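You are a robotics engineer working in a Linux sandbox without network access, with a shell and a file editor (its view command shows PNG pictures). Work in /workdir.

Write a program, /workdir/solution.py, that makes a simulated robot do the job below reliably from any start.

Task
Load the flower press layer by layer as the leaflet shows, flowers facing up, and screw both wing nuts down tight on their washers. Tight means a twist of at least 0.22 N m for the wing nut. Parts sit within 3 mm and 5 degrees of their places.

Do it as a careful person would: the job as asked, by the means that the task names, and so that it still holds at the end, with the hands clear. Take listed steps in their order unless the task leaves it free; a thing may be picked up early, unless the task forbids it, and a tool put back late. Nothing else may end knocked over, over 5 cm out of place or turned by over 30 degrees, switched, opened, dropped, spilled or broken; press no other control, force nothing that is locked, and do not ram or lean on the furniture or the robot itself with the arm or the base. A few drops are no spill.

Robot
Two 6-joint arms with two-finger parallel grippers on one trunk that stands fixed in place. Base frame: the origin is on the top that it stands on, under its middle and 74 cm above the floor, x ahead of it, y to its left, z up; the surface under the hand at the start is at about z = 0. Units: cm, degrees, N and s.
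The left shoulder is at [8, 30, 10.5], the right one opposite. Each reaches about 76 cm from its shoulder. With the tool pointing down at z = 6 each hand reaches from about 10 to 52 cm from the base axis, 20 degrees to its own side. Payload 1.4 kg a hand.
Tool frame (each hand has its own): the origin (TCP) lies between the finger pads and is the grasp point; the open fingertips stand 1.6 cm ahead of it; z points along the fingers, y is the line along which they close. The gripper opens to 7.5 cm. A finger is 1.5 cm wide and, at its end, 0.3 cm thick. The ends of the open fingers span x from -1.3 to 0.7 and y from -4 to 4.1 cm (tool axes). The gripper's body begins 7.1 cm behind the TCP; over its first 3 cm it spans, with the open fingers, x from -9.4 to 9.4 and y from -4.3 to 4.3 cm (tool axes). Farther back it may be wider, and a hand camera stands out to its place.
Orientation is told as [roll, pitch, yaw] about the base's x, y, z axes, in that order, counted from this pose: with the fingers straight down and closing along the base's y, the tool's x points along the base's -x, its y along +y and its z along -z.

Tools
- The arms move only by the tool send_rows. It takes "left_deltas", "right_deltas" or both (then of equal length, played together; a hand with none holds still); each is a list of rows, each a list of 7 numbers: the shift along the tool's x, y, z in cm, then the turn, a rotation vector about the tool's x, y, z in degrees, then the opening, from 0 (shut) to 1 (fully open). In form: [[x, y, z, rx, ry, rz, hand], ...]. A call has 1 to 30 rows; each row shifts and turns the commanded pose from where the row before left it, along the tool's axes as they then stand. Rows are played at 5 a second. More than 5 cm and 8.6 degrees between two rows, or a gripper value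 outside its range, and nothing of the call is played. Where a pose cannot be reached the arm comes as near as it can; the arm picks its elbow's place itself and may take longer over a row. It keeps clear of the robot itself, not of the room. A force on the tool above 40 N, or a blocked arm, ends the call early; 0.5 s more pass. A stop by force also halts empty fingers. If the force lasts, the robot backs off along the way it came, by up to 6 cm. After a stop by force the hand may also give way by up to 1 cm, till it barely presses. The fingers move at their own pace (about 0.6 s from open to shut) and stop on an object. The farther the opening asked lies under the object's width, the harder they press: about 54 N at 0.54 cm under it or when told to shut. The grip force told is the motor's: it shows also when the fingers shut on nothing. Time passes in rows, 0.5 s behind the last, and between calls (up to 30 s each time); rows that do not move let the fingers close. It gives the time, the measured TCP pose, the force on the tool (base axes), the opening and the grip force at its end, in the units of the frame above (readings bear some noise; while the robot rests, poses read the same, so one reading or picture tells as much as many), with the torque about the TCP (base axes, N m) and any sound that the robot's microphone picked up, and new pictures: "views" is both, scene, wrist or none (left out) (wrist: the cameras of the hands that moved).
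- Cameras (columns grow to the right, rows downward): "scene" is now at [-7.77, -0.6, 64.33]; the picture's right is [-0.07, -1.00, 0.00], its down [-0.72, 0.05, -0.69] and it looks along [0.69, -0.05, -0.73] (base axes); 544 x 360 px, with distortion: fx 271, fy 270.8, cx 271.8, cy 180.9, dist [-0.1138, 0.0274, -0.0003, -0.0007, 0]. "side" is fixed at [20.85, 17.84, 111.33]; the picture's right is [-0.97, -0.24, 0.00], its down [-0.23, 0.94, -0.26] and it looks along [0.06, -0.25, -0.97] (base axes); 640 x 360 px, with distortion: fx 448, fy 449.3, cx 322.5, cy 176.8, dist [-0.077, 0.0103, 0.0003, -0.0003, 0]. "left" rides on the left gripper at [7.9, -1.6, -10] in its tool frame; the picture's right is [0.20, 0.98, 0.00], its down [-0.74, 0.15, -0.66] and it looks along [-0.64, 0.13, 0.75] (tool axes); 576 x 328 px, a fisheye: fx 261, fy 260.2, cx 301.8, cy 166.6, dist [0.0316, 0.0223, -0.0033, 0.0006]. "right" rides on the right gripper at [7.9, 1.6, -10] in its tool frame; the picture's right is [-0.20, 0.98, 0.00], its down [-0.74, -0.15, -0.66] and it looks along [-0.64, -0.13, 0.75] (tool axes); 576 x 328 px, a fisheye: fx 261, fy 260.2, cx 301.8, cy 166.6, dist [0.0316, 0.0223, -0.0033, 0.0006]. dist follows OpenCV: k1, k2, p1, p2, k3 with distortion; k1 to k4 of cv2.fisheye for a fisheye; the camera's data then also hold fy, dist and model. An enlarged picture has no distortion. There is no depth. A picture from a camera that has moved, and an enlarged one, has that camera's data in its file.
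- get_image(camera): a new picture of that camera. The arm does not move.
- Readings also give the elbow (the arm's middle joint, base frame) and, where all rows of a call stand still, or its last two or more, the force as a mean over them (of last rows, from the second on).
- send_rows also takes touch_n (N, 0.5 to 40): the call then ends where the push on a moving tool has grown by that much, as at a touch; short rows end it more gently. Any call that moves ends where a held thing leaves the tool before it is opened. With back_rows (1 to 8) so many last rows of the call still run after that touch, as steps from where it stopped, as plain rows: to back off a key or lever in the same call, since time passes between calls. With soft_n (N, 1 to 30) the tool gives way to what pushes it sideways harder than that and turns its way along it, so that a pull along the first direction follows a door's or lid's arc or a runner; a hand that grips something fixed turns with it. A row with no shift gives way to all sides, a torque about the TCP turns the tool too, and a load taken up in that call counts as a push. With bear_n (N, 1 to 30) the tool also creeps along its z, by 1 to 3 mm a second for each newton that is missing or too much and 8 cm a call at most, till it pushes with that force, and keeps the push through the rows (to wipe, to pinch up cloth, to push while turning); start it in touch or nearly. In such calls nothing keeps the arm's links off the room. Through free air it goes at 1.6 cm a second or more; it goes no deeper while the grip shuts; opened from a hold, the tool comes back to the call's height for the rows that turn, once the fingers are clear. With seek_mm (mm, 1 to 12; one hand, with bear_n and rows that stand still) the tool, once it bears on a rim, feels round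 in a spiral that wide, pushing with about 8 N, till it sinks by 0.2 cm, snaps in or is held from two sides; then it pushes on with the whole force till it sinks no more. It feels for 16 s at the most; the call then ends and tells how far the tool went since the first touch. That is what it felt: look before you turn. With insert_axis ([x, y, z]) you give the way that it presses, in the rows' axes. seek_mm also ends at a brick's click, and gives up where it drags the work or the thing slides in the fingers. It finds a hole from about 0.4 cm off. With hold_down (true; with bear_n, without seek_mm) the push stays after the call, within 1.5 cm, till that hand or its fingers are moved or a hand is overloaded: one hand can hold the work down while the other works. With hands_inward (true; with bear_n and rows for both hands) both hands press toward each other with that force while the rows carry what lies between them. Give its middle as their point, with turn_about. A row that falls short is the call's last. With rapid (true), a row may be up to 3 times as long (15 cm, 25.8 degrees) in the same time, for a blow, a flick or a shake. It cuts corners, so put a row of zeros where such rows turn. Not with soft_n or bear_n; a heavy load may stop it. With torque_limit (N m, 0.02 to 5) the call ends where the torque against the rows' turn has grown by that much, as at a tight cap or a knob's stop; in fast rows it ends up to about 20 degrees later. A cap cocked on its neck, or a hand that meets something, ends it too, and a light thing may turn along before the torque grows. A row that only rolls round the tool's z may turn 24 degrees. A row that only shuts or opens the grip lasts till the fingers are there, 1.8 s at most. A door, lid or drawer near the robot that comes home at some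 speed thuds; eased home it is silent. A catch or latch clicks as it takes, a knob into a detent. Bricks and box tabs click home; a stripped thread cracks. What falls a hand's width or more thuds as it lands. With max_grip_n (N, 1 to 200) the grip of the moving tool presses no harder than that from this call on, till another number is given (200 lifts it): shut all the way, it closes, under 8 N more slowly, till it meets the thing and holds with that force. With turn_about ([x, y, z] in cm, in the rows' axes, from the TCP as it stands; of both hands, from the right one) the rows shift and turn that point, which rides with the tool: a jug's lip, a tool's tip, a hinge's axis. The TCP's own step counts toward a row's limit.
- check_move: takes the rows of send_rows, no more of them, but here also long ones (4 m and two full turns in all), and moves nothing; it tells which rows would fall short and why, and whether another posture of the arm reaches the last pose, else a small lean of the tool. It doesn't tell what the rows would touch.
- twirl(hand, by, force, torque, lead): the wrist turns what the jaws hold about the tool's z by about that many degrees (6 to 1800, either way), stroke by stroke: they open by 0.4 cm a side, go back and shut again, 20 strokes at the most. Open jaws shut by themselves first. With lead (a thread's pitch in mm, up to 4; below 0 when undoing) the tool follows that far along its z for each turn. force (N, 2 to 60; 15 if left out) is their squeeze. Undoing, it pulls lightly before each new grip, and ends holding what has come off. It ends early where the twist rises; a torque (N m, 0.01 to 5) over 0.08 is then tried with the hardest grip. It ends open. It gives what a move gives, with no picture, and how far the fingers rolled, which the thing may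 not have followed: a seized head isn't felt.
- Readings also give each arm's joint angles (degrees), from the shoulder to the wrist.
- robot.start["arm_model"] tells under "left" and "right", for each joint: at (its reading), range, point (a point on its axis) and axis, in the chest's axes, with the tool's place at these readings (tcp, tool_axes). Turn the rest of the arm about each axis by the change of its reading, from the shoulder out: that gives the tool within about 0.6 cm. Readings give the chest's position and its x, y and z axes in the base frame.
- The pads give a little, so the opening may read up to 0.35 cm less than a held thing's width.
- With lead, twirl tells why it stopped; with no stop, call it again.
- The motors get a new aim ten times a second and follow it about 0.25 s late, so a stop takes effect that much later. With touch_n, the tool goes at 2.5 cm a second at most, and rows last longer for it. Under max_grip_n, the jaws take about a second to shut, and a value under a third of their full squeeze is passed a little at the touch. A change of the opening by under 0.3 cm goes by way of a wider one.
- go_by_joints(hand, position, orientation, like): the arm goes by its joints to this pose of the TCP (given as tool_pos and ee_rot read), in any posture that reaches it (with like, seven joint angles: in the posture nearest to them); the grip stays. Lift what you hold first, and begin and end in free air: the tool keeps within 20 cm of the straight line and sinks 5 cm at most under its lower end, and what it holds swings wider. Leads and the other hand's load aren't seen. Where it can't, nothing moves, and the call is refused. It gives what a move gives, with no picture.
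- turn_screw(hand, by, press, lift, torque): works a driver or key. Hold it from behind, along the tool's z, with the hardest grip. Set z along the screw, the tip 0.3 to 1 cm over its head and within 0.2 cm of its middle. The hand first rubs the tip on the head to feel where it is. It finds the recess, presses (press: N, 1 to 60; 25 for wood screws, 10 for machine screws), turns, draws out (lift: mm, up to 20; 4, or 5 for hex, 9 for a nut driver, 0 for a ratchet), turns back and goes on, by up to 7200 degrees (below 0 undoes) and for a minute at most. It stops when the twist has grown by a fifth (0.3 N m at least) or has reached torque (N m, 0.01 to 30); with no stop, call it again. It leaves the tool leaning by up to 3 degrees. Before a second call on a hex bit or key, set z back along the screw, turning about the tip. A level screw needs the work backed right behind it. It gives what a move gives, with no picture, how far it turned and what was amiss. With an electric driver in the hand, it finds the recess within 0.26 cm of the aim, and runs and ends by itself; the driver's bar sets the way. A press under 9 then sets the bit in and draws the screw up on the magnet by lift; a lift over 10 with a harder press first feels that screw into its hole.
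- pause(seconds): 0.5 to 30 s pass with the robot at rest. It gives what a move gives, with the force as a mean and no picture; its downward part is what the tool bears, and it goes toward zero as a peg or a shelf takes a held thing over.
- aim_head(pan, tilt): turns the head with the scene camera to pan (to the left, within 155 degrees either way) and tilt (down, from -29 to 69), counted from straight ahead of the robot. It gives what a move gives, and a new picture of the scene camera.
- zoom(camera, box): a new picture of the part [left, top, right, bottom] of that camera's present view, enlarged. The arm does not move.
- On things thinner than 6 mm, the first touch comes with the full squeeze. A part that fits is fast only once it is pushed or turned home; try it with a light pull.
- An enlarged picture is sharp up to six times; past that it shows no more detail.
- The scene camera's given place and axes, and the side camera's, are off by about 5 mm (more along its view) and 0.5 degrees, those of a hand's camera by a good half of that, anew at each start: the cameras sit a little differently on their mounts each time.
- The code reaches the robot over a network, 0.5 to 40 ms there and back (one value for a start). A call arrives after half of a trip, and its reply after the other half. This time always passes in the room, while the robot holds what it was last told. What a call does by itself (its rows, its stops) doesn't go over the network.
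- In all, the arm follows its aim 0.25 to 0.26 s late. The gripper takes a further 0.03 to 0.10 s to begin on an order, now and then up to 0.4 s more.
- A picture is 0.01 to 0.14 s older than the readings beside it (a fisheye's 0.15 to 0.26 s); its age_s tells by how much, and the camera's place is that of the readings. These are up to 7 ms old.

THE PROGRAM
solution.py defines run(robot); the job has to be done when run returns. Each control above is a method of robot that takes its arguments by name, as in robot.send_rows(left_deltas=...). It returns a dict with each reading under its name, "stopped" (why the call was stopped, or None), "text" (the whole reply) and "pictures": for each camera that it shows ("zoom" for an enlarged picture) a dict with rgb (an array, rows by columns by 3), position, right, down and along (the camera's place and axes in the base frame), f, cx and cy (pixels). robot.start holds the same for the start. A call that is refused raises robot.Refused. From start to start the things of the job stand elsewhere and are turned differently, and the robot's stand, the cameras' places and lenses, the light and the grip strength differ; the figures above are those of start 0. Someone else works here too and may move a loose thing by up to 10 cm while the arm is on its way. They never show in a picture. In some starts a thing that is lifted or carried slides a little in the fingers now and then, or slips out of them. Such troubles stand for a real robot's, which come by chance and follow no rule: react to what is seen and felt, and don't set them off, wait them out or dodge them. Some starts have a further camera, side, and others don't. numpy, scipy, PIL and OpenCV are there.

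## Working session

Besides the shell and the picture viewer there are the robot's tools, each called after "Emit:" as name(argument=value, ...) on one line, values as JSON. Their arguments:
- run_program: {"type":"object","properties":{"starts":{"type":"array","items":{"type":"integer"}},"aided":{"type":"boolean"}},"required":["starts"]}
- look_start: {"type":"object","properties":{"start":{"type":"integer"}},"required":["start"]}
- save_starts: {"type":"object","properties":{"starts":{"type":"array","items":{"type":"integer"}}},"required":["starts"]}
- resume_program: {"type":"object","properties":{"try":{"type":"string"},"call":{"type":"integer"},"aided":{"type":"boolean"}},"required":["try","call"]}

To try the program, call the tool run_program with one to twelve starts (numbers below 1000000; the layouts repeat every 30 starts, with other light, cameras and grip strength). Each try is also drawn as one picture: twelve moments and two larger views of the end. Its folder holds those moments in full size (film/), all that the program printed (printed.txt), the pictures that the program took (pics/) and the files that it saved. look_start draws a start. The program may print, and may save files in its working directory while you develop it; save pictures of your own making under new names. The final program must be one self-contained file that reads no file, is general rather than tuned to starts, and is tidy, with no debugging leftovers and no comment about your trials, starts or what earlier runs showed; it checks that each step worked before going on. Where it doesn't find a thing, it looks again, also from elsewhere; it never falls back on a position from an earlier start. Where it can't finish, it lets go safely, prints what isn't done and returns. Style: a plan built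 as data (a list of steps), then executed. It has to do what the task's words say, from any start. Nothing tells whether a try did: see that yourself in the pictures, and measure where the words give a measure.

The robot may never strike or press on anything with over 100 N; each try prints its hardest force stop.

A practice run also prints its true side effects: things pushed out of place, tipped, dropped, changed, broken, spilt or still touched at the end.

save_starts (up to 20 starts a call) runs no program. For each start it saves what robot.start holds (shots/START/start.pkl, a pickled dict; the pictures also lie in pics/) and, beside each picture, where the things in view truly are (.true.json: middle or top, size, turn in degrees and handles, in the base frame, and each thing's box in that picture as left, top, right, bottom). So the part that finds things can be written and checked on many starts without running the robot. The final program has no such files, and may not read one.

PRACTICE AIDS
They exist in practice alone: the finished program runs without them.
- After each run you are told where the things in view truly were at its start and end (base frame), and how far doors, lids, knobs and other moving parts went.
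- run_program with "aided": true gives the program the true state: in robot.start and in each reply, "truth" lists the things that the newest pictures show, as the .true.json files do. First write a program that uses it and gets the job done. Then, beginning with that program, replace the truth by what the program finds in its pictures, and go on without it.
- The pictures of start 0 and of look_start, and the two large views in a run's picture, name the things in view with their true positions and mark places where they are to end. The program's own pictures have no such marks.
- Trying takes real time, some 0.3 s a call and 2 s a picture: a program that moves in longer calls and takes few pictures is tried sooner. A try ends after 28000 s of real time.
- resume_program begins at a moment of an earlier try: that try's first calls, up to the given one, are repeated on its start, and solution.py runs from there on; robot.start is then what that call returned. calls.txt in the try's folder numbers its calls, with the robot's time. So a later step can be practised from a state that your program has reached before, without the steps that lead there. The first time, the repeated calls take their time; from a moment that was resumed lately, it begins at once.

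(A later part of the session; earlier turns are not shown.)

```bash
cd /workdir; ls; wc -l src/*; cat build.sh; cat sh2.sh; cat src/h_job.py
```

```text
build.sh
dev
pics
runs
sh2.sh
shots
show.sh
solution.py
src
src_bak1
src_bak2
start0
tmp
  114 src/a_base.py
  181 src/b_shapes.py
  201 src/c_vision.py
  307 src/d_kin.py
  216 src/e_find.py
  245 src/f_place.py
  216 src/g_job.py
  344 src/h_job.py
 1824 total
#!/bin/bash
# build.sh full [run call]
cd /workdir && cat src/*.py dev/hooks.py dev/$1.py > solution.py
if [ -n "$2" ]; then echo "RESUME=('$2',$3)" >> solution.py; else echo "RESUME=None" >> solution.py; fi
python3 -c "import ast;ast.parse(open('solution.py').read())"
#!/bin/bash
# usage: sh2.sh run from to
/workdir/show.sh $1 260 | grep -v -e CHECK -e calib -e found | sed -E 's/o\[([.0-9]+) [0-9. ]+\]/o\1/g; s/ press.*//; s/out of reach, approached as far as the arm can//; s/np.float64//g; s/([0-9]\.[0-9]{2})[0-9]+/\1/g; s/ \]/]/g' | awk -v a=${2:-0} -v b=${3:-99999} '{k=substr($1,2)+0} k>=a && k<=b' | awk '/barred/{n++; next} {if(n) print "   (barred x" n ")"; n=0; print}'


# ---------------------------------------------------------------- the job

TIGHT = 0.5
TRIES = 7


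def flat_holds(part):
    """Ways to hold a strip or a washer; the cost tells how much worse than the best each is."""
    level, width = part.world, 2 * HALF_WIDTH
    if part.kind == "washer":
        level, width = pose(level[:3, 3], turn(np.degrees(np.cross(Z, level[:3, 2])))), 2 * WASHER_RADIUS
        ways = [(yaw, 0, 0, 0) for yaw in range(-165, 181, 15)]
    else:
        ways = [(yaw, lean, np.sign(-yaw) * offset, abs(lean - 20) / 10 + abs(offset - 2.5) / 2)
                for yaw in (-90, 90) for lean in (20, 10, 0) for offset in (2.5, 1, -1, 4)]
    deepest = {"washer": 0.35, "plate": 0.0}.get(part.kind, 0.55)
    for (yaw, lean, offset, cost), depth in itertools.product(ways, (deepest, 0.2, -0.08)):
        tip = Fingers.TIP * np.cos(np.radians(lean)) + 0.7 * np.sin(np.radians(lean))
        yield Hold(cost + 6 * abs(deepest - depth), level @ hand_pose([0, offset, tip - depth], yaw, lean), width)


def nut_holds(nut, contacts, depth, lean_most):
    """Ways to hold a nut between two of its points, so deep in the fingers as the table and the board allow."""
    contacts = carry(nut.world, contacts)
    span, width = unit(contacts[1] - contacts[0]), length(contacts[1] - contacts[0])
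    floor, roll = carry(nut.world, nut.shape.corners)[:, 2].min(), np.degrees(np.arcsin(span[2]))
    tips = np.vstack([Fingers(gap).hulls()[i] for gap in (width - 0.2, width + 1.1) for i in (0, 2)])
    shares = [0] if abs(roll) < 6 else [share for share in (0, 0.5, 1) if abs(roll * share) < 40 and abs(roll * (1 - share)) < 20]
    for share, flip, lean in itertools.product(shares, (0, 180), range(-lean_most, lean_most + 1, 5)):
        centred = pose(contacts.mean(0), turn(Z * (heading(span) - 90)) @ turn(X * share * roll)) @ hand_pose([0, 0, 0], flip, lean)
        for across, short in ((0, 0), (0.3, 0), (-0.3, 0), (0.6, 0), (0, depth - 0.3)):
            tool = centred @ pose([across, 0, depth - short - Fingers.TIP])
            x, y, z = carry(tool, tips).T
            tool = shifted(tool, Z * max(0, (np.maximum(floor, BOARD_TOP * (outside_board(x, y) < 0)) + 0.1 - z).max()))
            x, _, z = carry(inverse(tool), contacts).T
            on_pad = np.min([Fingers.TIP - z, 0.62 - x, 0.78 * (x + 0.7) + 0.63 * (Fingers.TIP - z)]) + 0.15
            if on_pad > 0.12:
                yield Hold(1 / min(on_pad, 0.7) + abs(across) + short + ((1 - share) * roll / 14) ** 2, tool, width)


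def outermost(nut):
    """Pairs of a nut's points that upright fingers would meet about opposite each other, however it lies."""
    corners = carry(nut.world, nut.shape.corners)
    for yaw in range(0, 180, 10):
        way = turn(Z * yaw)[0]
        ends = [(corners @ way).argmin(), (corners @ way).argmax()]
        if unit(corners[ends[1]] - corners[ends[0]]) @ way > 0.96:
            yield nut.shape.corners[ends]


def askew(nut, tool):
    """The angle between the nut's axis and the hand's."""
    return 180 - slope(inverse(tool) @ nut.world)


class Job(Handling):
    """Carries out the steps of a plan."""

    def __init__(self, robot, plan):
        super().__init__(robot, [step.kind for step in plan if step.action != "tighten"])
        self.remaining = list(plan)

    def execute(self):
        self.prepare()
        while self.remaining:
            self.attempt(self.remaining[0])
            self.remaining.pop(0)

    def attempt(self, step):
        for tried in range(TRIES):
            try:
                if tried:
                    self.recover()
                self.grasp = None
                return getattr(self, step.action)(step)
            except (Trouble, self.robot.Refused) as trouble:
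                print(f"{step.action} {step.kind}: {trouble}")
        raise Trouble(f"gave up after {TRIES} tries")

    def recover(self):
        """Empties the hands and forgets where the loose parts lie."""
        self.failed += [self.grasp] if self.grasp else []
        for arm in self.arms:
            self.give_back(arm)
        self.loose = []

    def stand_clear(self):
        for arm in self.arms:
            try:
                self.give_back(arm)
                self.park(arm)
            except (Trouble, self.robot.Refused) as trouble:
                print(f"The {arm.side} hand could not be parked: {trouble}")

    # ---- putting parts on the bolts

    def seat_of(self, step, part_axes):
        """The seat's pose, turned about the bolt no more than need be."""
        yaw = heading(part_axes[:, 0])
        return self.bolts.world @ pose(step.seat, turn(Z * (yaw if step.kind in SMALL else 180 * round(yaw / 180))))

    def off_seat(self, frame, step):
        """How far a part's middle, or a hand, is beside the step's seat."""
        return length((frame.place - carry(self.bolts.world, step.seat))[:2])

    def off_bolts(self, part):
        """How far the part's worse hole is from a bolt's axis, and how far above the bolt's top."""
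        holes = carry(inverse(self.bolts.world), holes_of(part))
        return np.hypot(holes[:, 0], np.abs(holes[:, 1]) - BOLT_Y).max(), holes[:, 2].max() - BOLT_TOP

    def placing(self, arm, step, in_hand, z, yaw=None):
        """The tool's pose that holds a part over its seat with the underside at a height."""
        if step.kind in SMALL:
            if yaw is None:
                yaw = arm.bearing(step.seat) + 90 if step.kind == "nut" else 45 * arm.sign
            axes = turn(Z * (yaw - heading(in_hand[1, :3]) + 90))
        else:
            axes = turn(Z * (0 if in_hand[0, 1] * arm.sign > 0 else 180))
        return at_height(self.seat_of(step, axes), z) @ inverse(in_hand)

    def line_up(self, arm, part, step):
        for height in (1.5, 0.45, 0.45, 0.45):
            self.go(arm, self.placing(arm, step, part.local, BOLT_TOP + height), 0.08 if height < 1 else 0.4)
            self.look_in_hand(arm, part)
            if height < 1 and self.off_bolts(part)[0] < (0.06 if part.kind in SMALL else 0.1):
                return

    def thread(self, arm, part, step, depth, enough):
        """Lowers a part's holes by some depth over the tops of the bolts, until they have sunk enough."""
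        for _ in range(5):
            self.line_up(arm, part, step)
            arm.move(self.placing(arm, step, part.local, BOLT_TOP - depth), pace=0.2, free=False)
            self.look_in_hand(arm, part)
            aside, above = self.off_bolts(part)
            if aside < 0.3 and above < -enough:
                return
            arm.move(shifted(arm.tool.local, Z * 1.5), pace=0.5)
        raise Trouble(f"the {part.kind} does not go over the bolt")

    def accept(self, part, step):
        """Takes a part as fitted if it has been seen in its place."""
        above = np.abs(holes_of(part)[:, 2] - step.seat[2]).max()
        if self.off_seat(part, step) > 0.28 or above > 0.22 or slope(part.world) > 7:
            return False
        self.loose.remove(part)
        self.wanted.remove(part.kind)
        self.fitted.append(part)
        part.local = at_height(pose(part.place, turn(Z * heading(part.world[:3, 0]))), step.seat[2])
        return True

    # ---- strips and washers

    def flat_options(self, part, step):
        for hold, arm in itertools.product(flat_holds(part), self.arms):
            there = self.placing(arm, step, inverse(hold.tool) @ part.world, BOLT_TOP + 1)
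            yield arm, hold._replace(cost=hold.cost + length(step_to(there, hold.tool)[3:]) / 30), there

    def lay(self, step):
        part = self.choose(step)
        if self.off_seat(part, step) < 0.8:
            arm = self.turner(step)
            self.calibrate(arm)
            self.travel(arm, hand_pose([0, step.seat[1], BOLT_TOP + 3.5], -60 * arm.sign, 10))
            if self.look_at(arm, part, True) and self.accept(part, step):
                return
        arm = self.pick(part, lambda: self.flat_options(part, step))

        def lowest():
            tips = carry(inverse(part.local), Fingers(self.grasp.width).hulls()[0])[:, 2].min()
            return step.seat[2] + max(0, -tips) + 0.15

        depth = min(1.0, BOLT_TOP - lowest())
        self.thread(arm, part, step, depth, 0.35 * depth)
        arm.move(self.placing(arm, step, part.local, lowest()), pace=0.4, free=False)
        self.let_go(arm, part)
        arm.move(at_height(arm.tool.local, BOLT_TOP + 3.5), pace=1)
        part.local = self.seat_of(step, part.world[:3, :3])
        if not (self.look_at(arm, part, True) and self.accept(part, step)):
            raise Trouble(f"the {part.kind} does not lie in its place")

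    # ---- standing a nut up

    def nut_options(self, nut, turner):
        """Best is a hold on the wing tips along the nut's axis by the arm that is to turn it; next, one to stand it up from."""
        ways = [(WING_TIPS, WING_GRIP, 45, 0), (BOSS_SIDES, 0.45, 45, 0), (BOSS_ENDS, 0.45, 45, 9)]
        ways += [(contacts, WING_GRIP, 5, 7) for contacts in outermost(nut)]
        for contacts, depth, lean_most, extra in ways:
            for hold, arm in itertools.product(nut_holds(nut, contacts, depth, lean_most), self.arms):
                angle = askew(nut, hold.tool)
                if angle <= 12 and arm is turner and contacts is WING_TIPS:
                    cost = angle / 4
                else:
                    cost = 6 + extra + angle / 25 + np.clip(angle - 70, 0, 30) / 6 + (180 - slope(hold.tool)) / 30
                yield arm, hold._replace(cost=hold.cost + cost), hold.tool

    def plan_rest(self, arm, nut, turner):
        """A pose to let the nut go in: so that it stands up, or else so that it lies with its wings toward the arm."""
        stack = heights(np.zeros((1, 3)), [self.press] + self.fitted)[0]
        spots = [(x, y, BOARD_TOP) for x in (-7, -15.5) for y in (-13, -6, 0, 6, 13)] + [(0, y, stack) for y in (-3, -1.5, 0, 1.5, 3)]
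        into_hand, options = inverse(nut.local), []
        turns = [turn(unit(np.cross(Z, nut.local[2, :3])) * tilt) for tilt in (0, 8, 16, 24)] + [turn(Y * 116), turn(Y * -116)]
        turns += [(tool @ nut.local)[:3, :3] for tool in (self.grasp.tool, hand_pose([0, 0, 0], 0))]
        for spot, yaw, tilted in itertools.product(spots, range(0, 360, 15), turns):
            axes = turn(Z * yaw) @ tilted
            rest = pose(spot - Z * (nut.shape.corners @ axes[2]).min(), axes)
            lean, raised = 180 - slope(rest @ into_hand), spot[2] > BOARD_TOP
            cost = (lean / 35) ** 2 + max(0, length((spot - turner.shoulder)[:2]) - 35) / 3 + raised
            if slope(rest) < 45:
                cost += (slope(rest) / 13) ** 2
            else:
                cost += 20 + abs(wrapped(heading(-axes[:, 2]) - turner.bearing(spot))) / 10 + abs(spot[0] + 7) / 3
            if lean < (75 if raised else 55) and not (raised and slope(rest) > 45):
                options.append((cost, len(options), rest))
        for _, _, rest in sorted(options):
            tool = rest @ into_hand
            if arm.room_at(tool) > 2 and self.clearance(Thing("nut", nut.shape, shifted(rest, 0.7 * Z)), [nut]) > 0.6:
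                if self.hand_clearance(shifted(tool, 0.4 * Z), self.grasp.width + 1.8, nut) > 0.25 and self.body_clearance(tool) > 0.8:
                    if self.may_travel(arm, tool, 3.5):
                        return rest
        raise Trouble("there is no place to stand the nut up")

    def stand_up(self, arm, nut, turner):
        """Sets the held nut down so that the arm that is to turn it can take it along its axis."""
        self.travel(arm, shifted(arm.tool.local, 3 * Z))
        self.look_at(arm, nut, True)
        rest = self.plan_rest(arm, nut, turner)
        for height in (3, 0.8):
            self.go(arm, shifted(rest, Z * height) @ inverse(nut.local), 0.5 if height > 1 else 0.2)
            self.look_at(arm, nut, True)
        arm.move(shifted(rest, -0.2 * Z) @ inverse(nut.local), pace=0.3, free=False)
        self.let_go(arm, nut)
        arm.move(shifted(arm.tool.local, 4 * Z), pace=1)
        if slope(rest) < 45:
            foot = carry(rest, nut.shape.corners)[:, 2].min()
            nut.local = at_height(pose(rest[:3, 3], turn(Z * (heading(rest[:3, 1]) - 90))), foot)

    def fetch_nut(self, nut, turner):
        """Ends with the nut in the hand that is to turn it, held along its axis."""
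        for _ in range(5):
            for arm in self.arms:
                self.park(arm)
            before = nut.local
            seen = self.confirm_nut(nut, self.head)
            nut.local = nut.local if seen else before
            arm = self.pick(nut, lambda: self.nut_options(nut, turner), nut.middle if seen else None)
            if arm is turner and askew(nut, arm.tool.local) < 15 and self.grasp.width > 3.7:
                return
            self.stand_up(arm, nut, turner)
        raise Trouble("the nut does not stand up")

    # ---- turning a nut

    def turner(self, step):
        return min(self.arms, key=lambda arm: length(arm.shoulder - step.seat))

    def wrench(self, step, z, yaw):
        """The tool's pose on a nut whose underside is at a height on the step's bolt."""
        return self.bolts.world @ hand_pose([*step.seat[:2], z + WING_TIPS[0, 2] - WING_GRIP + Fingers.TIP], yaw)

    def take_wings(self, arm, nut, step, look):
        """Brings the open hand round a nut on its bolt, wound back as far as may be, and grips. Returns the hand's yaw."""
        def yaw():
            middle = arm.bearing(step.seat) + 20
            return middle + wrapped(heading(nut.world[:3, 0]) - middle, 180)

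        def look_on_bolt():
            if not self.look_at(arm, nut, True) or self.off_seat(nut, step) > 0.4 or slope(nut.world) > 12:
                raise Trouble("the nut does not sit on its bolt")

        arm.opening = (WING_SPAN + 1.6) / 7.5
        if arm.in_step and length(arm.tool.place - self.wrench(step, nut.place[2], 0)[:3, 3]) < 1:
            arm.move(self.wrench(step, nut.place[2], yaw()), pace=1.5)
            if look:
                look_on_bolt()
        else:
            self.calibrate(arm)
            self.travel(arm, self.wrench(step, nut.place[2] + 2.5, yaw()))
            look_on_bolt()
        for _ in range(2):
            if apart(arm.tool.local, self.wrench(step, nut.place[2], yaw())) > 0.9 or self.off_seat(arm.tool, step) > 0.2:
                self.go(arm, self.wrench(step, nut.place[2], yaw()), 0.15)
                look_on_bolt()
        start = heading(arm.tool.local[:3, 1]) - 90
        arm.grip(0, 200)
        if abs(arm.gap - WING_SPAN + 0.15) > 0.25:
            arm.grip(WING_SPAN + 1.6)
            raise Trouble("the fingers did not meet the nut's wings")
        return yaw() + wrapped(start - yaw())

    def screw_on(self, step):
        arm, nut = self.turner(step), self.choose(step)
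        end = arm.bearing(step.seat) - 90
        if self.off_seat(nut, step) > 0.4 or slope(nut.world) > 12:
            self.fetch_nut(nut, arm)
            self.thread(arm, nut, step, 0.6, 0.07)
            arm.move(self.placing(arm, step, nut.local, BOLT_TOP - 0.7, end), pace=1.4, free=False, torque_limit=0.15)
            self.let_go(arm, nut)
            nut.local = at_height(self.seat_of(step, nut.world[:3, :3]), BOLT_TOP - 0.25)
        self.grasp, stops = None, 0
        for stroke in range(30):
            start = self.take_wings(arm, nut, step, stroke % 3 == 0)
            stopped = arm.move(self.wrench(step, nut.place[2] - 0.2, end), pace=1.5, free=False, torque_limit=0.15)["stopped"]
            yaw = end + wrapped(heading(arm.tool.local[:3, 1]) - 90 - end - 90) + 90
            nut.local = at_height(self.seat_of(step, turn(Z * yaw)), nut.place[2] - PITCH * (start - yaw) / 360)
            arm.grip(WING_SPAN + 1.6)
            if stopped:
                arm.move(shifted(arm.tool.local, 2.5 * Z), pace=1)
                if self.look_at(arm, nut, True) and self.accept(nut, step):
                    return
                if (stops := stops + 1) > 3:
                    break
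        raise Trouble("the nut does not run down to its washer")

    def tighten(self, step):
        """Turns on in small steps until the wrist's torque, which includes its friction, is well above the twist asked."""
        arm = self.turner(step)
        nut = min((part for part in self.fitted if part.kind == "nut"), key=lambda part: self.off_seat(part, step))
        end = arm.bearing(step.seat) - 112
        for _ in range(6):
            yaw, twists = self.take_wings(arm, nut, step, True), [0, 0]
            while yaw > end and min(twists[-2:]) < TIGHT and arm.gap > WING_SPAN - 0.4 and arm.in_step:
                yaw -= 3 if twists[-1] > 0.3 else 6
                twists.append(arm.move(self.wrench(step, nut.place[2], yaw), free=False)[arm.side + "_torque"][2])
            yaw = heading(arm.tool.local[:3, 1]) - 90
            arm.ease()
            arm.grip(WING_SPAN + 1.6)
            nut.local = pose(nut.local[:3, 3], turn(Z * yaw))
            if min(twists[-2:]) >= TIGHT:
                arm.move(at_height(arm.tool.local, TRAVEL_Z), pace=1)
                return
        raise Trouble("the nut does not get tight")


def run(robot):
    plan = make_plan()
    job = Job(robot, plan)
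    try:
        job.execute()
    except (Trouble, robot.Refused) as trouble:
        print(f"Stopped: {trouble}. Not done:", ", ".join(f"{step.action} {step.kind}" for step in job.remaining))
    finally:
        job.stand_clear()
```

```bash
cd /workdir; cat src/g_job.py
```

```text
# ---------------------------------------------------------------- handling things

Step = collections.namedtuple("Step", "action kind seat")
Hold = collections.namedtuple("Hold", "cost tool width")
Grasp = collections.namedtuple("Grasp", "arm tool width gap")
SMALL = ("washer", "nut")


def make_plan():
    """The leaflet's steps; a seat is the middle of the part's underside on the press."""
    plan, z = [], BASE_TOP
    for kind in ("card", "yellow sheet", "blotter", "card", "blue sheet", "blotter", "plate"):
        plan.append(Step("lay", kind, (0, 0, z)))
        z += THICKNESS[kind] - 0.01
    plan += [Step("lay", "washer", (0, y, z)) for y in (BOLT_Y, -BOLT_Y)]
    z += THICKNESS["washer"]
    plan += [Step(action, "nut", (0, y, z)) for action in ("screw_on", "tighten") for y in (BOLT_Y, -BOLT_Y)]
    return plan


def holes_of(part):
    return carry(part.world, [[0, 0, 0]] if part.kind in SMALL else [[0, -BOLT_Y, 0], [0, BOLT_Y, 0]])


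def apart(one, other):
    """How unlike two poses are, ten degrees counting as a centimetre."""
    return length(step_to(one, other) * [1, 1, 1, 0.1, 0.1, 0.1])


class Handling(Workplace):
    """Moves the hands about, finds parts, picks them up and puts them down."""

    def __init__(self, robot, wanted):
        super().__init__(robot)
        self.wanted, self.grasp, self.failed = wanted, None, []

    # ---- getting about

    def route(self, arm, target):
        here = arm.tool.local
        step = step_to(target, here)
        if length(step[:2]) < 2.5 and length(step[3:]) < 12:
            return [target]
        return [at_height(p, max(TRAVEL_Z, p[2, 3])) for p in (here, target)] + [target]

    def make_way(self, arm, target):
        """Parks the other arm, unless the target lies far out at this arm's own side."""
        for other in self.arms:
            if other is not arm and length(other.tool.place - self.parking(other)[:3, 3]) > 3 and target[1, 3] * arm.sign < 34:
                self.park(other)

    def travel(self, arm, target):
        if not arm.in_step:
            if arm.tool.place[2] < TRAVEL_Z - 1:
                arm.move(at_height(arm.tool.local, TRAVEL_Z))
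            arm.regain_step()
        self.make_way(arm, target)
        arm.move(*self.route(arm, target), pace=2.5)
        self.check_hold(arm)
        if not arm.in_step:
            raise Trouble(f"the {arm.side} arm did not get through")

    def may_travel(self, arm, target, margin):
        self.make_way(arm, target)
        return arm.may_go(self.route(arm, target), margin)

    def parking(self, arm):
        """A pose out at the arm's own side, clear of the head's view of the board."""
        x, y, _ = carry(self.base.local, [35, 30 * arm.sign, 0])
        return hand_pose([min(x, -2), arm.sign * max(arm.sign * y, 36), TRAVEL_Z], 0)

    def park(self, arm):
        if length(arm.tool.place - self.parking(arm)[:3, 3]) > 1.5:
            self.travel(arm, self.parking(arm))

    def check_hold(self, arm):
        part = self.held_by(arm)
        if part and abs(arm.gap + 0.1 - self.grasp.width) > 0.7:
            raise Trouble(f"the {part.kind} is no longer held as it was")

    def go(self, arm, target, within=0.1):
        if length(step_to(target, arm.tool.local) * [1, 1, 0.5, 0.1, 0.1, 0.1]) > 1:
            self.travel(arm, shifted(target, 1.5 * Z))
        arm.approach(target, within)
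        self.check_hold(arm)
        if not arm.in_step:
            self.travel(arm, shifted(target, 1.5 * Z))
            arm.approach(target, within)

    # ---- looking around

    def prepare(self):
        self.spot_board()
        for arm in self.arms:
            arm.find_mount()
        for aside in (0, 12, -12):
            for arm in self.arms:
                self.park(arm)
            self.aim_head([-6, aside, BOARD_TOP])
            self.spot_board()
            views = self.overview()
            if self.locate_head(views) > 0.6:
                self.find_parts([self.balanced(view) for view in views], self.wanted)
                return
        raise Trouble("the press was not found")

    def calibrate(self, arm):
        """Lets a hand that has not worked yet see where it truly is."""
        for x, y, lean in ((-4, 18, 20), (-7, 14, 10), (-2, 24, 25), (-8, 20, 0)):
            if len(arm.calibration.angles) == 0:
                self.travel(arm, hand_pose([x, y * arm.sign, TRAVEL_Z], -90 * arm.sign, lean))
                self.locate_hand(arm)
        if len(arm.calibration.angles) == 0:
            raise Trouble(f"the {arm.side} hand's camera does not recognise the board")

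    def survey(self, kind):
        """Looks for the loose parts anew with the head and, while none of this kind shows, with the hands."""
        for arm in self.arms:
            self.park(arm)
        self.loose = []
        self.find_parts(self.overview(), self.wanted)
        for (x, y), arm in itertools.product(((-14, 8), (-14, 26), (2, 26), (2, 8), (-22, 14)), self.arms):
            target = hand_pose([x, y * arm.sign, TRAVEL_Z + 2], -70 * arm.sign, -10)
            if not any(part.kind == kind for part in self.loose) and arm.room_at(target) > -10:
                self.calibrate(arm)
                self.travel(arm, target)
                self.find_parts([self.locate_hand(arm)], self.wanted)

    def choose(self, step):
        if not any(part.kind == step.kind for part in self.loose):
            self.survey(step.kind)
        parts = [part for part in self.loose if part.kind == step.kind]
        if not parts:
            raise Trouble(f"no {step.kind} was found")
        rival = np.multiply(step.seat, [1, -1, 1])
        return min(parts, key=lambda part: 1.1 * length(part.place - step.seat) - length(part.place - rival) - 0.1 * part.place[2])

    # ---- picking up and putting down

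    def best_grasp(self, part, options, so_far):
        """Of (arm, hold, pose it must also reach), the cheapest that is in reach and leaves the fingers room."""
        queue, barred = [], []
        for arm, (cost, tool, width), there in options:
            change = min(apart(tool, so_far.tool), 4) if so_far and so_far.arm is arm else 4
            wrist_x = carry(inverse(self.base.local) @ tool, [0, 0, -16])[0]
            cost += change + 0.05 * length(tool[:2, 3] - arm.shoulder[:2]) + 0.8 * max(0, 15 - wrist_x)
            cost += sum(3 * np.exp(-apart(tool, old.tool) / 3) for old in self.failed if old.arm is arm)
            heapq.heappush(queue, (cost, len(queue), 0.3, arm, tool, width, there, change))
        while queue:
            cost, index, room, *option = heapq.heappop(queue)
            arm, tool, width, there, change = option
            if any(other is arm and apart(tool, old) < reach for other, old, reach in barred):
                continue
            if min(arm.room_at(tool), arm.room_at(there)) < 0.5:
                barred.append((arm, tool, 0.45))
                continue
            raised = shifted(tool, room * Z)
            gap = next((gap for gap in (width + 1.8, width + 0.9) if self.hand_clearance(raised, gap, part) > room + 0.02), None)
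            if gap is None or self.hand_clearance(raised, width, part) < room:
                if room:
                    heapq.heappush(queue, (cost + 4, index, 0, *option))
            elif change < 0.3 or self.may_travel(arm, tool, 1.5 if change < 1.5 else 3.5):
                return Grasp(arm, tool, width, gap)
            else:
                barred.append((arm, tool, 0.9))
        raise Trouble(f"the {part.kind} cannot be taken where it lies")

    def pick(self, part, options, earlier=None):
        """Looks at a part from close by and takes it. options() gives the holds for it as it then lies."""
        self.grasp, height = self.best_grasp(part, options(), None), 3.5
        for _ in range(8):
            arm = self.grasp.arm
            self.calibrate(arm)
            arm.opening = min(1.0, self.grasp.gap / 7.5)
            self.go(arm, shifted(self.grasp.tool, Z * height), 0.6 if height > 2 else 0.15)
            if not self.look_at(arm, part, False, earlier):
                raise Trouble(f"the {part.kind} is not where it was")
            self.grasp = self.best_grasp(part, options(), self.grasp)
            miss = apart(shifted(self.grasp.tool, Z * height), self.grasp.arm.tool.local)
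            if height < 1 and miss < 0.8:
                break
            height = 0.9 if miss < 3 else 3.5
        else:
            raise Trouble(f"the hand does not get into place over the {part.kind}")
        _, tool, _, gap = self.grasp
        arm.opening = min(1.0, gap / 7.5)
        touching = self.hand_clearance(shifted(tool, -0.15 * Z), gap, part) < 0
        arm.move(shifted(tool, -0.3 * touching * Z), pace=0.5, free=False)
        if abs(arm.tool.place[2] - tool[2, 3]) > 0.15:
            arm.move(shifted(tool, -0.3 * touching * Z), free=False)
        arm.grip(0, 30 if part.kind in SMALL else 25)
        part.attach(arm.tool)
        part.local = shifted(part.local, -Y * carry(part.local, part.shape.middle)[1])
        self.check_hold(arm)
        return arm

    def look_in_hand(self, arm, part):
        self.check_hold(arm)
        if not self.look_at(arm, part, True):
            raise Trouble(f"the {part.kind} cannot be made out in the hand")

    def let_go(self, arm, part):
        part.attach(None)
        arm.grip(max(arm.gap, self.grasp.width) + 1.5)

    def give_back(self, arm):
        """Puts what the hand holds down where it was taken, and lifts the empty hand clear."""
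        part = self.held_by(arm)
        if part:
            self.loose.remove(part)
            if arm.gap > 0.15:
                self.travel(arm, shifted(self.grasp.tool, 2 * Z))
                arm.move(shifted(self.grasp.tool, 0.2 * Z), pace=0.5, free=False)
            self.let_go(arm, part)
        self.travel(arm, at_height(arm.tool.local, max(TRAVEL_Z, arm.tool.place[2])))
```

```bash
cd /workdir; cat src/f_place.py
```

```text
# ---------------------------------------------------------------- the workplace as it is seen

TRAVEL_Z = 13.0
PRESS_PLAY = np.array([0.13, 0.13, 0, 0, 0, 0.5])
SEARCH_AREA = (np.array([-8, 0, 3.0]), (24, 48))


def hand_pose(place, yaw, lean=0.0):
    """Fingers down; a lean above zero tips the hand toward its camera's side."""
    return pose(place, turn(Z * yaw) @ turn(Y * -lean) @ DOWN)


def at_height(p, z):
    return shifted(p, Z * (z - p[2, 3]))


def overall(agreements):
    shares, amounts = np.array(list(agreements.values())).T
    return shares @ amounts / (amounts.sum() + 1e-9), amounts.sum()


class Workplace:
    """Keeps track of the board, the press, the parts and the hands."""

    def __init__(self, robot):
        self.robot = robot
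        self.base = Frame(pose([-35, 0, 0]))
        self.head = Frame(pose(), self.base)
        self.board, self.press = Thing("board", board_shape(), pose()), Thing("press", press_shape(), pose())
        self.bolts = Thing("bolts", bolts_shape(), pose())
        self.fixtures = [self.board, self.press, self.bolts]
        self.backdrop = Thing("backdrop", Shape([np.vstack([box((15, -60, 0), (40, 60, 6.5)), box((30, -60, 0), (40, 60, 28))])], (), 2), pose())
        self.arms = [Arm(robot, side, self.base) for side in ("left", "right")]
        self.loose, self.fitted, self.board_colours = [], [], {}
        self.take_head_picture(robot.start["pictures"]["scene"])

    @property
    def things(self):
        return self.fixtures + self.loose + self.fitted

    def held_by(self, arm):
        return next((part for part in self.loose if part.parent is arm.tool), None)

    def clearance(self, thing, ignored=()):
        """How far a thing keeps from the table and from all other things."""
        gaps = [gap_between(thing, other) for other in self.things + [self.backdrop] if other not in ignored]
        return min(gaps + [carry(thing.world, thing.shape.corners)[:, 2].min()])

    def hand_clearance(self, tool, gap, part=None):
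        return self.clearance(Thing("hand", hand_shape(round(gap, 1)), tool), [part])

    def body_clearance(self, tool):
        return self.clearance(Thing("hand", hand_shape(), tool), self.loose)

    # ---- pictures

    def balanced(self, view):
        """Gives the view the colour that the bare board has in its camera."""
        points = grid((16, 1), (37, 1), 0) + [-3, 0, BOARD_TOP + 0.05]
        points = points[view.shows(view.pixels(points))]
        for thing in self.things:
            into = inverse(thing.world)
            points = points[~thing.shape.hides(carry(into, points), carry(into, view.frame.place))]
        if len(points) > 100:
            self.board_colours[view.frame] = np.median(view.sample(view.pixels(points)), 0)
        view.board_colour = self.board_colours.get(view.frame, view.board_colour)
        return view

    def take_head_picture(self, picture):
        self.head.local = camera_pose(picture)
        self.head_whole = self.masked(picture)

    def masked(self, picture):
        view = View(picture, self.head)
        for arm in self.arms:
            for hull in arm.hulls():
                view.hide(hull, margin=max(1, int(view.focal[0] / 400)))
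        return view

    def head_view(self, points):
        """An enlarged picture of the head's camera that holds the points."""
        size, at = self.head_whole.size, self.head_whole.pixels(points)
        half = size / 2 * np.clip((np.ptp(at, axis=0) / size).max() * 1.08, 1 / 6, 1)
        edges = np.clip((at.min(0) + at.max(0)) / 2, half, size - half) + [-half, half]
        picture = self.robot.zoom(camera="scene", box=edges.round().astype(int).ravel().tolist())["pictures"]["zoom"]
        return self.balanced(self.masked(picture))

    # ---- the board and the cameras

    def spot_board(self):
        """Finds the board in the head's whole picture. Returns how well it and the press show there."""
        view, trial = self.head_whole, Frame(pose())
        view.frame = Frame(self.head.local)
        top = TopView([view], [35, 0, BOARD_TOP], (35, 70), 1.5)
        warmth = top.tones[..., 1] - top.tones[..., 2]
        wood = np.clip((warmth - np.percentile(warmth[top.seen_by == 0], 20)) / 0.1 - 1, -1, 1) * (top.seen_by == 0)
        trial.local = at_height(top.match(wood, outside_board, 48, np.arange(-20, 21, 2))[1], 0)
        things = [Thing(t.kind, t.shape, pose(), trial) for t in self.fixtures]
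        search([view], things, trial, grid((3, 0.5), (4, 1), 0, 0, 0, (3, 1)), things, 1.2)
        search([view], things[1:], trial, grid((0.9, 0.3), (7, 0.3), 0, 0, 0, 0), things, 1.0)
        search([view], things, trial, grid((0.9, 0.3), (0.6, 0.3), 0, 0, 0, (4, 0.5)), things, 1.0)
        quality = fit([view], things, {trial: [2, 2, 0, 0, 0, 2]}, things, (3, 2, 2))[things[1]][0]
        view.frame, self.base.local = self.head, inverse(trial.local)
        for arm in self.arms:
            arm.take(arm.reply)
        return quality

    def aim_head(self, point):
        ray = carry(inverse(self.base.local), point) - self.head.local[:3, 3]
        tilt = np.degrees(np.arctan2(-ray[2], length(ray[:2])))
        self.take_head_picture(self.robot.aim_head(pan=float(heading(ray)), tilt=float(min(tilt, 68)))["pictures"]["scene"])

    def overview(self):
        """Two enlarged pictures of the board and the table in front of it."""
        return [self.head_view(box((-29, -3 * s, 0), (14, 43 * s, 3))) for s in (1, -1)]

    def locate_head(self, views):
        """Measures the head's place from the board. Returns how well the press shows."""
        things = self.fixtures
        search(views, things, self.head, grid((1, 0.25), (1, 0.25), (1.5, 0.5), 0, 0, 0), things, 2)
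        return fit(views, things, {self.head: [1, 1, 1, 0.7, 0.7, 0.7]}, things, (5, 4, 3, 2, 2, 2))[self.press][0]

    def landmarks(self, arm):
        """The board, the press, the top of its stack, and the strips that lie about."""
        strips = [part for part in self.loose if part.shape.radius > 5 and part.parent is not arm.tool]
        return self.fixtures + [part for part in self.fitted if part.shape.radius > 5][-1:] + strips

    def locate_hand(self, arm):
        """Measures where the hand is from a picture of its camera, which it returns."""
        view, marks, others, expected = arm.view(), self.landmarks(arm), self.things, arm.tool.local
        practised = len(arm.calibration.angles) > 0
        quality, amount = 0, 0
        if practised:
            quality, amount = overall(fit([view], marks, {arm.tool: [0.4] * 3 + [1] * 3}, others, (10, 7, 5, 3, 2, 2)))
        if quality < 0.75:
            first, arm.tool.local = arm.tool.local, expected
            view.frame = Frame(arm.camera.world)
            for size in (0.5, 0.3) if practised else (1, 1, 0.5):
                search([view], marks, view.frame, size * grid(0, 0, 0, (7.2, 1.2), (7.2, 1.2), (8.4, 1.2)), others, 3)
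                search([view], marks, view.frame, size * grid((2, 0.5), (2, 0.5), (1.5, 0.5), 0, 0, 0), others, 2.5)
            arm.tool.local, view.frame = view.frame.local @ inverse(arm.camera.local), arm.camera
            second = overall(fit([view], marks, {arm.tool: [1] * 3 + [2] * 3}, others, (12, 9, 7, 5, 3, 2, 2)))
            if second[0] > quality + 0.05:
                quality, amount = second
            else:
                arm.tool.local = first
        if quality > (0.45 if practised else 0.55):
            arm.fix(arm.tool.local, amount > 300 and quality > 0.55)
        else:
            arm.tool.local = expected
        return self.balanced(view)

    # ---- the parts

    def find_parts(self, views, wanted):
        """Adds the parts that the views show, until there are so many of each kind."""
        for kind in sorted(set(wanted), key=lambda name: (name == "nut", name == "washer", name)):
            count = wanted.count(kind) - sum(part.kind == kind for part in self.loose)
            if count <= 0:
                continue
            masks = [view.mask.copy() for view in views]
            buried = [part for part in self.fitted if part.shape.radius > 5][:-1]
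            covered = [t for t in self.things if t.kind in (kind, "yellow sheet" if kind == "nut" else kind) and t not in buried]
            for view, thing in itertools.product(views, covered):
                view.hide(thing.shape.corners, thing)
            if kind != "nut":
                self.loose += find_flat_parts(views, kind, count, self.things, SEARCH_AREA)
            for nut in find_nuts(views, count + 3, self.things, SEARCH_AREA) if kind == "nut" else []:
                if count > 0 and self.confirm_nut(nut, views[0].frame):
                    self.loose.append(nut)
                    count -= 1
            for view, mask in zip(views, masks):
                view.mask, view.maps = mask, {}

    def confirm_nut(self, nut, camera):
        """Measures a nut in an enlarged picture. Returns whether it is there."""
        arm = next((arm for arm in self.arms if arm.camera is camera), None)
        view = arm.close_view(nut.middle, 60) if arm else self.head_view(nut.middle + box([-3] * 3, [3] * 3))
        overlap, quality = match_nut([self.balanced(view)], nut, list({*self.things, nut}), True)
        others = [thing for thing in self.things if thing is not nut]
        come_to_rest(nut, view.frame.place, [thing for thing in others if thing.kind != "nut"])
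        return overlap > 0.45 and quality > 0.5 and all(length(t.middle - nut.middle) > 1.3 for t in others if t.kind == "nut")

    def follow_part(self, views, part):
        """Fits a part that should be near its known pose. Returns whether it is there."""
        if part.kind == "nut":
            close = [view for view in views if view.model is None]
            overlap, quality = match_nut(close, part, self.things, False)
            if quality < 0.65 or overlap < 0.6:
                overlap, quality = match_nut(close, part, self.things, True)
            return overlap > 0.45 and quality > 0.5
        spreads = [0.3, 0.3, 0.1, 0.5, 0.5, 2] if part.parent is None else [0.2] * 3 + [2] * 3
        return pin_down(views, part, self.things, spreads) > 0.45

    def anchor(self, arm, part, views, earlier):
        """Corrects the hand's place by a nut that the head saw earlier, for where its camera sees little of the board."""
        ray, miss = unit(earlier - self.head.place), earlier - part.middle
        miss -= ray * (ray @ miss)
        part.attach(arm.tool)
        if length(miss) < 2.5:
            arm.tool.local = shifted(arm.tool.local, miss)
            fit(views, self.landmarks(arm), {arm.tool: [0.1, 0.1, 0.4, 0.7, 0.7, 0.7]}, self.things, (9, 7, 5, 3, 2, 2))
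        gap = afloat(part, 0, [thing for thing in self.things if thing is not part])
        arm.fix(shifted(arm.tool.local, -Z * gap * (abs(gap) < 0.8)), False)
        part.attach(None)

    def refine(self, arm, part, views):
        """Fits the hand and a part to all views at once. Returns a score for how well everything agrees."""
        marks = [mark for mark in self.landmarks(arm) if mark not in (part, self.bolts)]
        free = {arm.tool: [0.1] * 3 + [0.6] * 3, part: [0.2] * 3 + [2] * 3}
        agreements = fit(views, marks + [part], free, self.things, (5, 4, 3, 2, 2))
        return 2 * overall(agreements)[0] + agreements[part][0]

    def measure_bolts(self, views):
        fit(views, [self.bolts], {self.bolts: [0.05, 0.05, 0, 0, 0, 0.25]}, self.things, (8, 6, 4, 3, 2))
        self.bolts.local = nudged(pose(), np.clip(step_to(self.bolts.local, pose()), -PRESS_PLAY, PRESS_PLAY))

    def look_at(self, arm, part, with_head=False, earlier=None):
        """Measures the hand and a part, and with the head also the bolts. Returns whether the part is where it was.

        A held strip screens the board from the hand's camera, so the hand is then also placed by the head's view.
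        """
        views, small = [self.locate_hand(arm)], part.shape.radius < 5
        if small:
            views.append(self.balanced(arm.close_view(part.middle, 60)))
        if with_head:
            views.append(self.head_view(part.middle + box(*np.outer([-1, 1], [3, 3, 3] if small else [4, 10, 3]))))
        screened = with_head and not small and part.parent is arm.tool
        start, outcomes = (arm.tool.local, part.local), []
        for by_head in (False, True) if screened else (False,):
            arm.tool.local, part.local = start
            if self.follow_part(views[:1] if by_head else views, part):
                if by_head:
                    search(views[1:], [part], arm.tool, grid((0.6, 0.05), (0.3, 0.1), 0, 0, 0, 0), self.things, 1)
                if earlier is not None:
                    self.anchor(arm, part, views, earlier)
                score = self.refine(arm, part, views) if with_head else 0
                outcomes.append((score, arm.tool.local, part.local))
        _, arm.tool.local, part.local = max(outcomes, key=lambda outcome: outcome[0], default=(0, *start))
        if outcomes and with_head:
            arm.fix(arm.tool.local, False)
            if not screened:
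                self.measure_bolts(views[-2:])
        return bool(outcomes)
```

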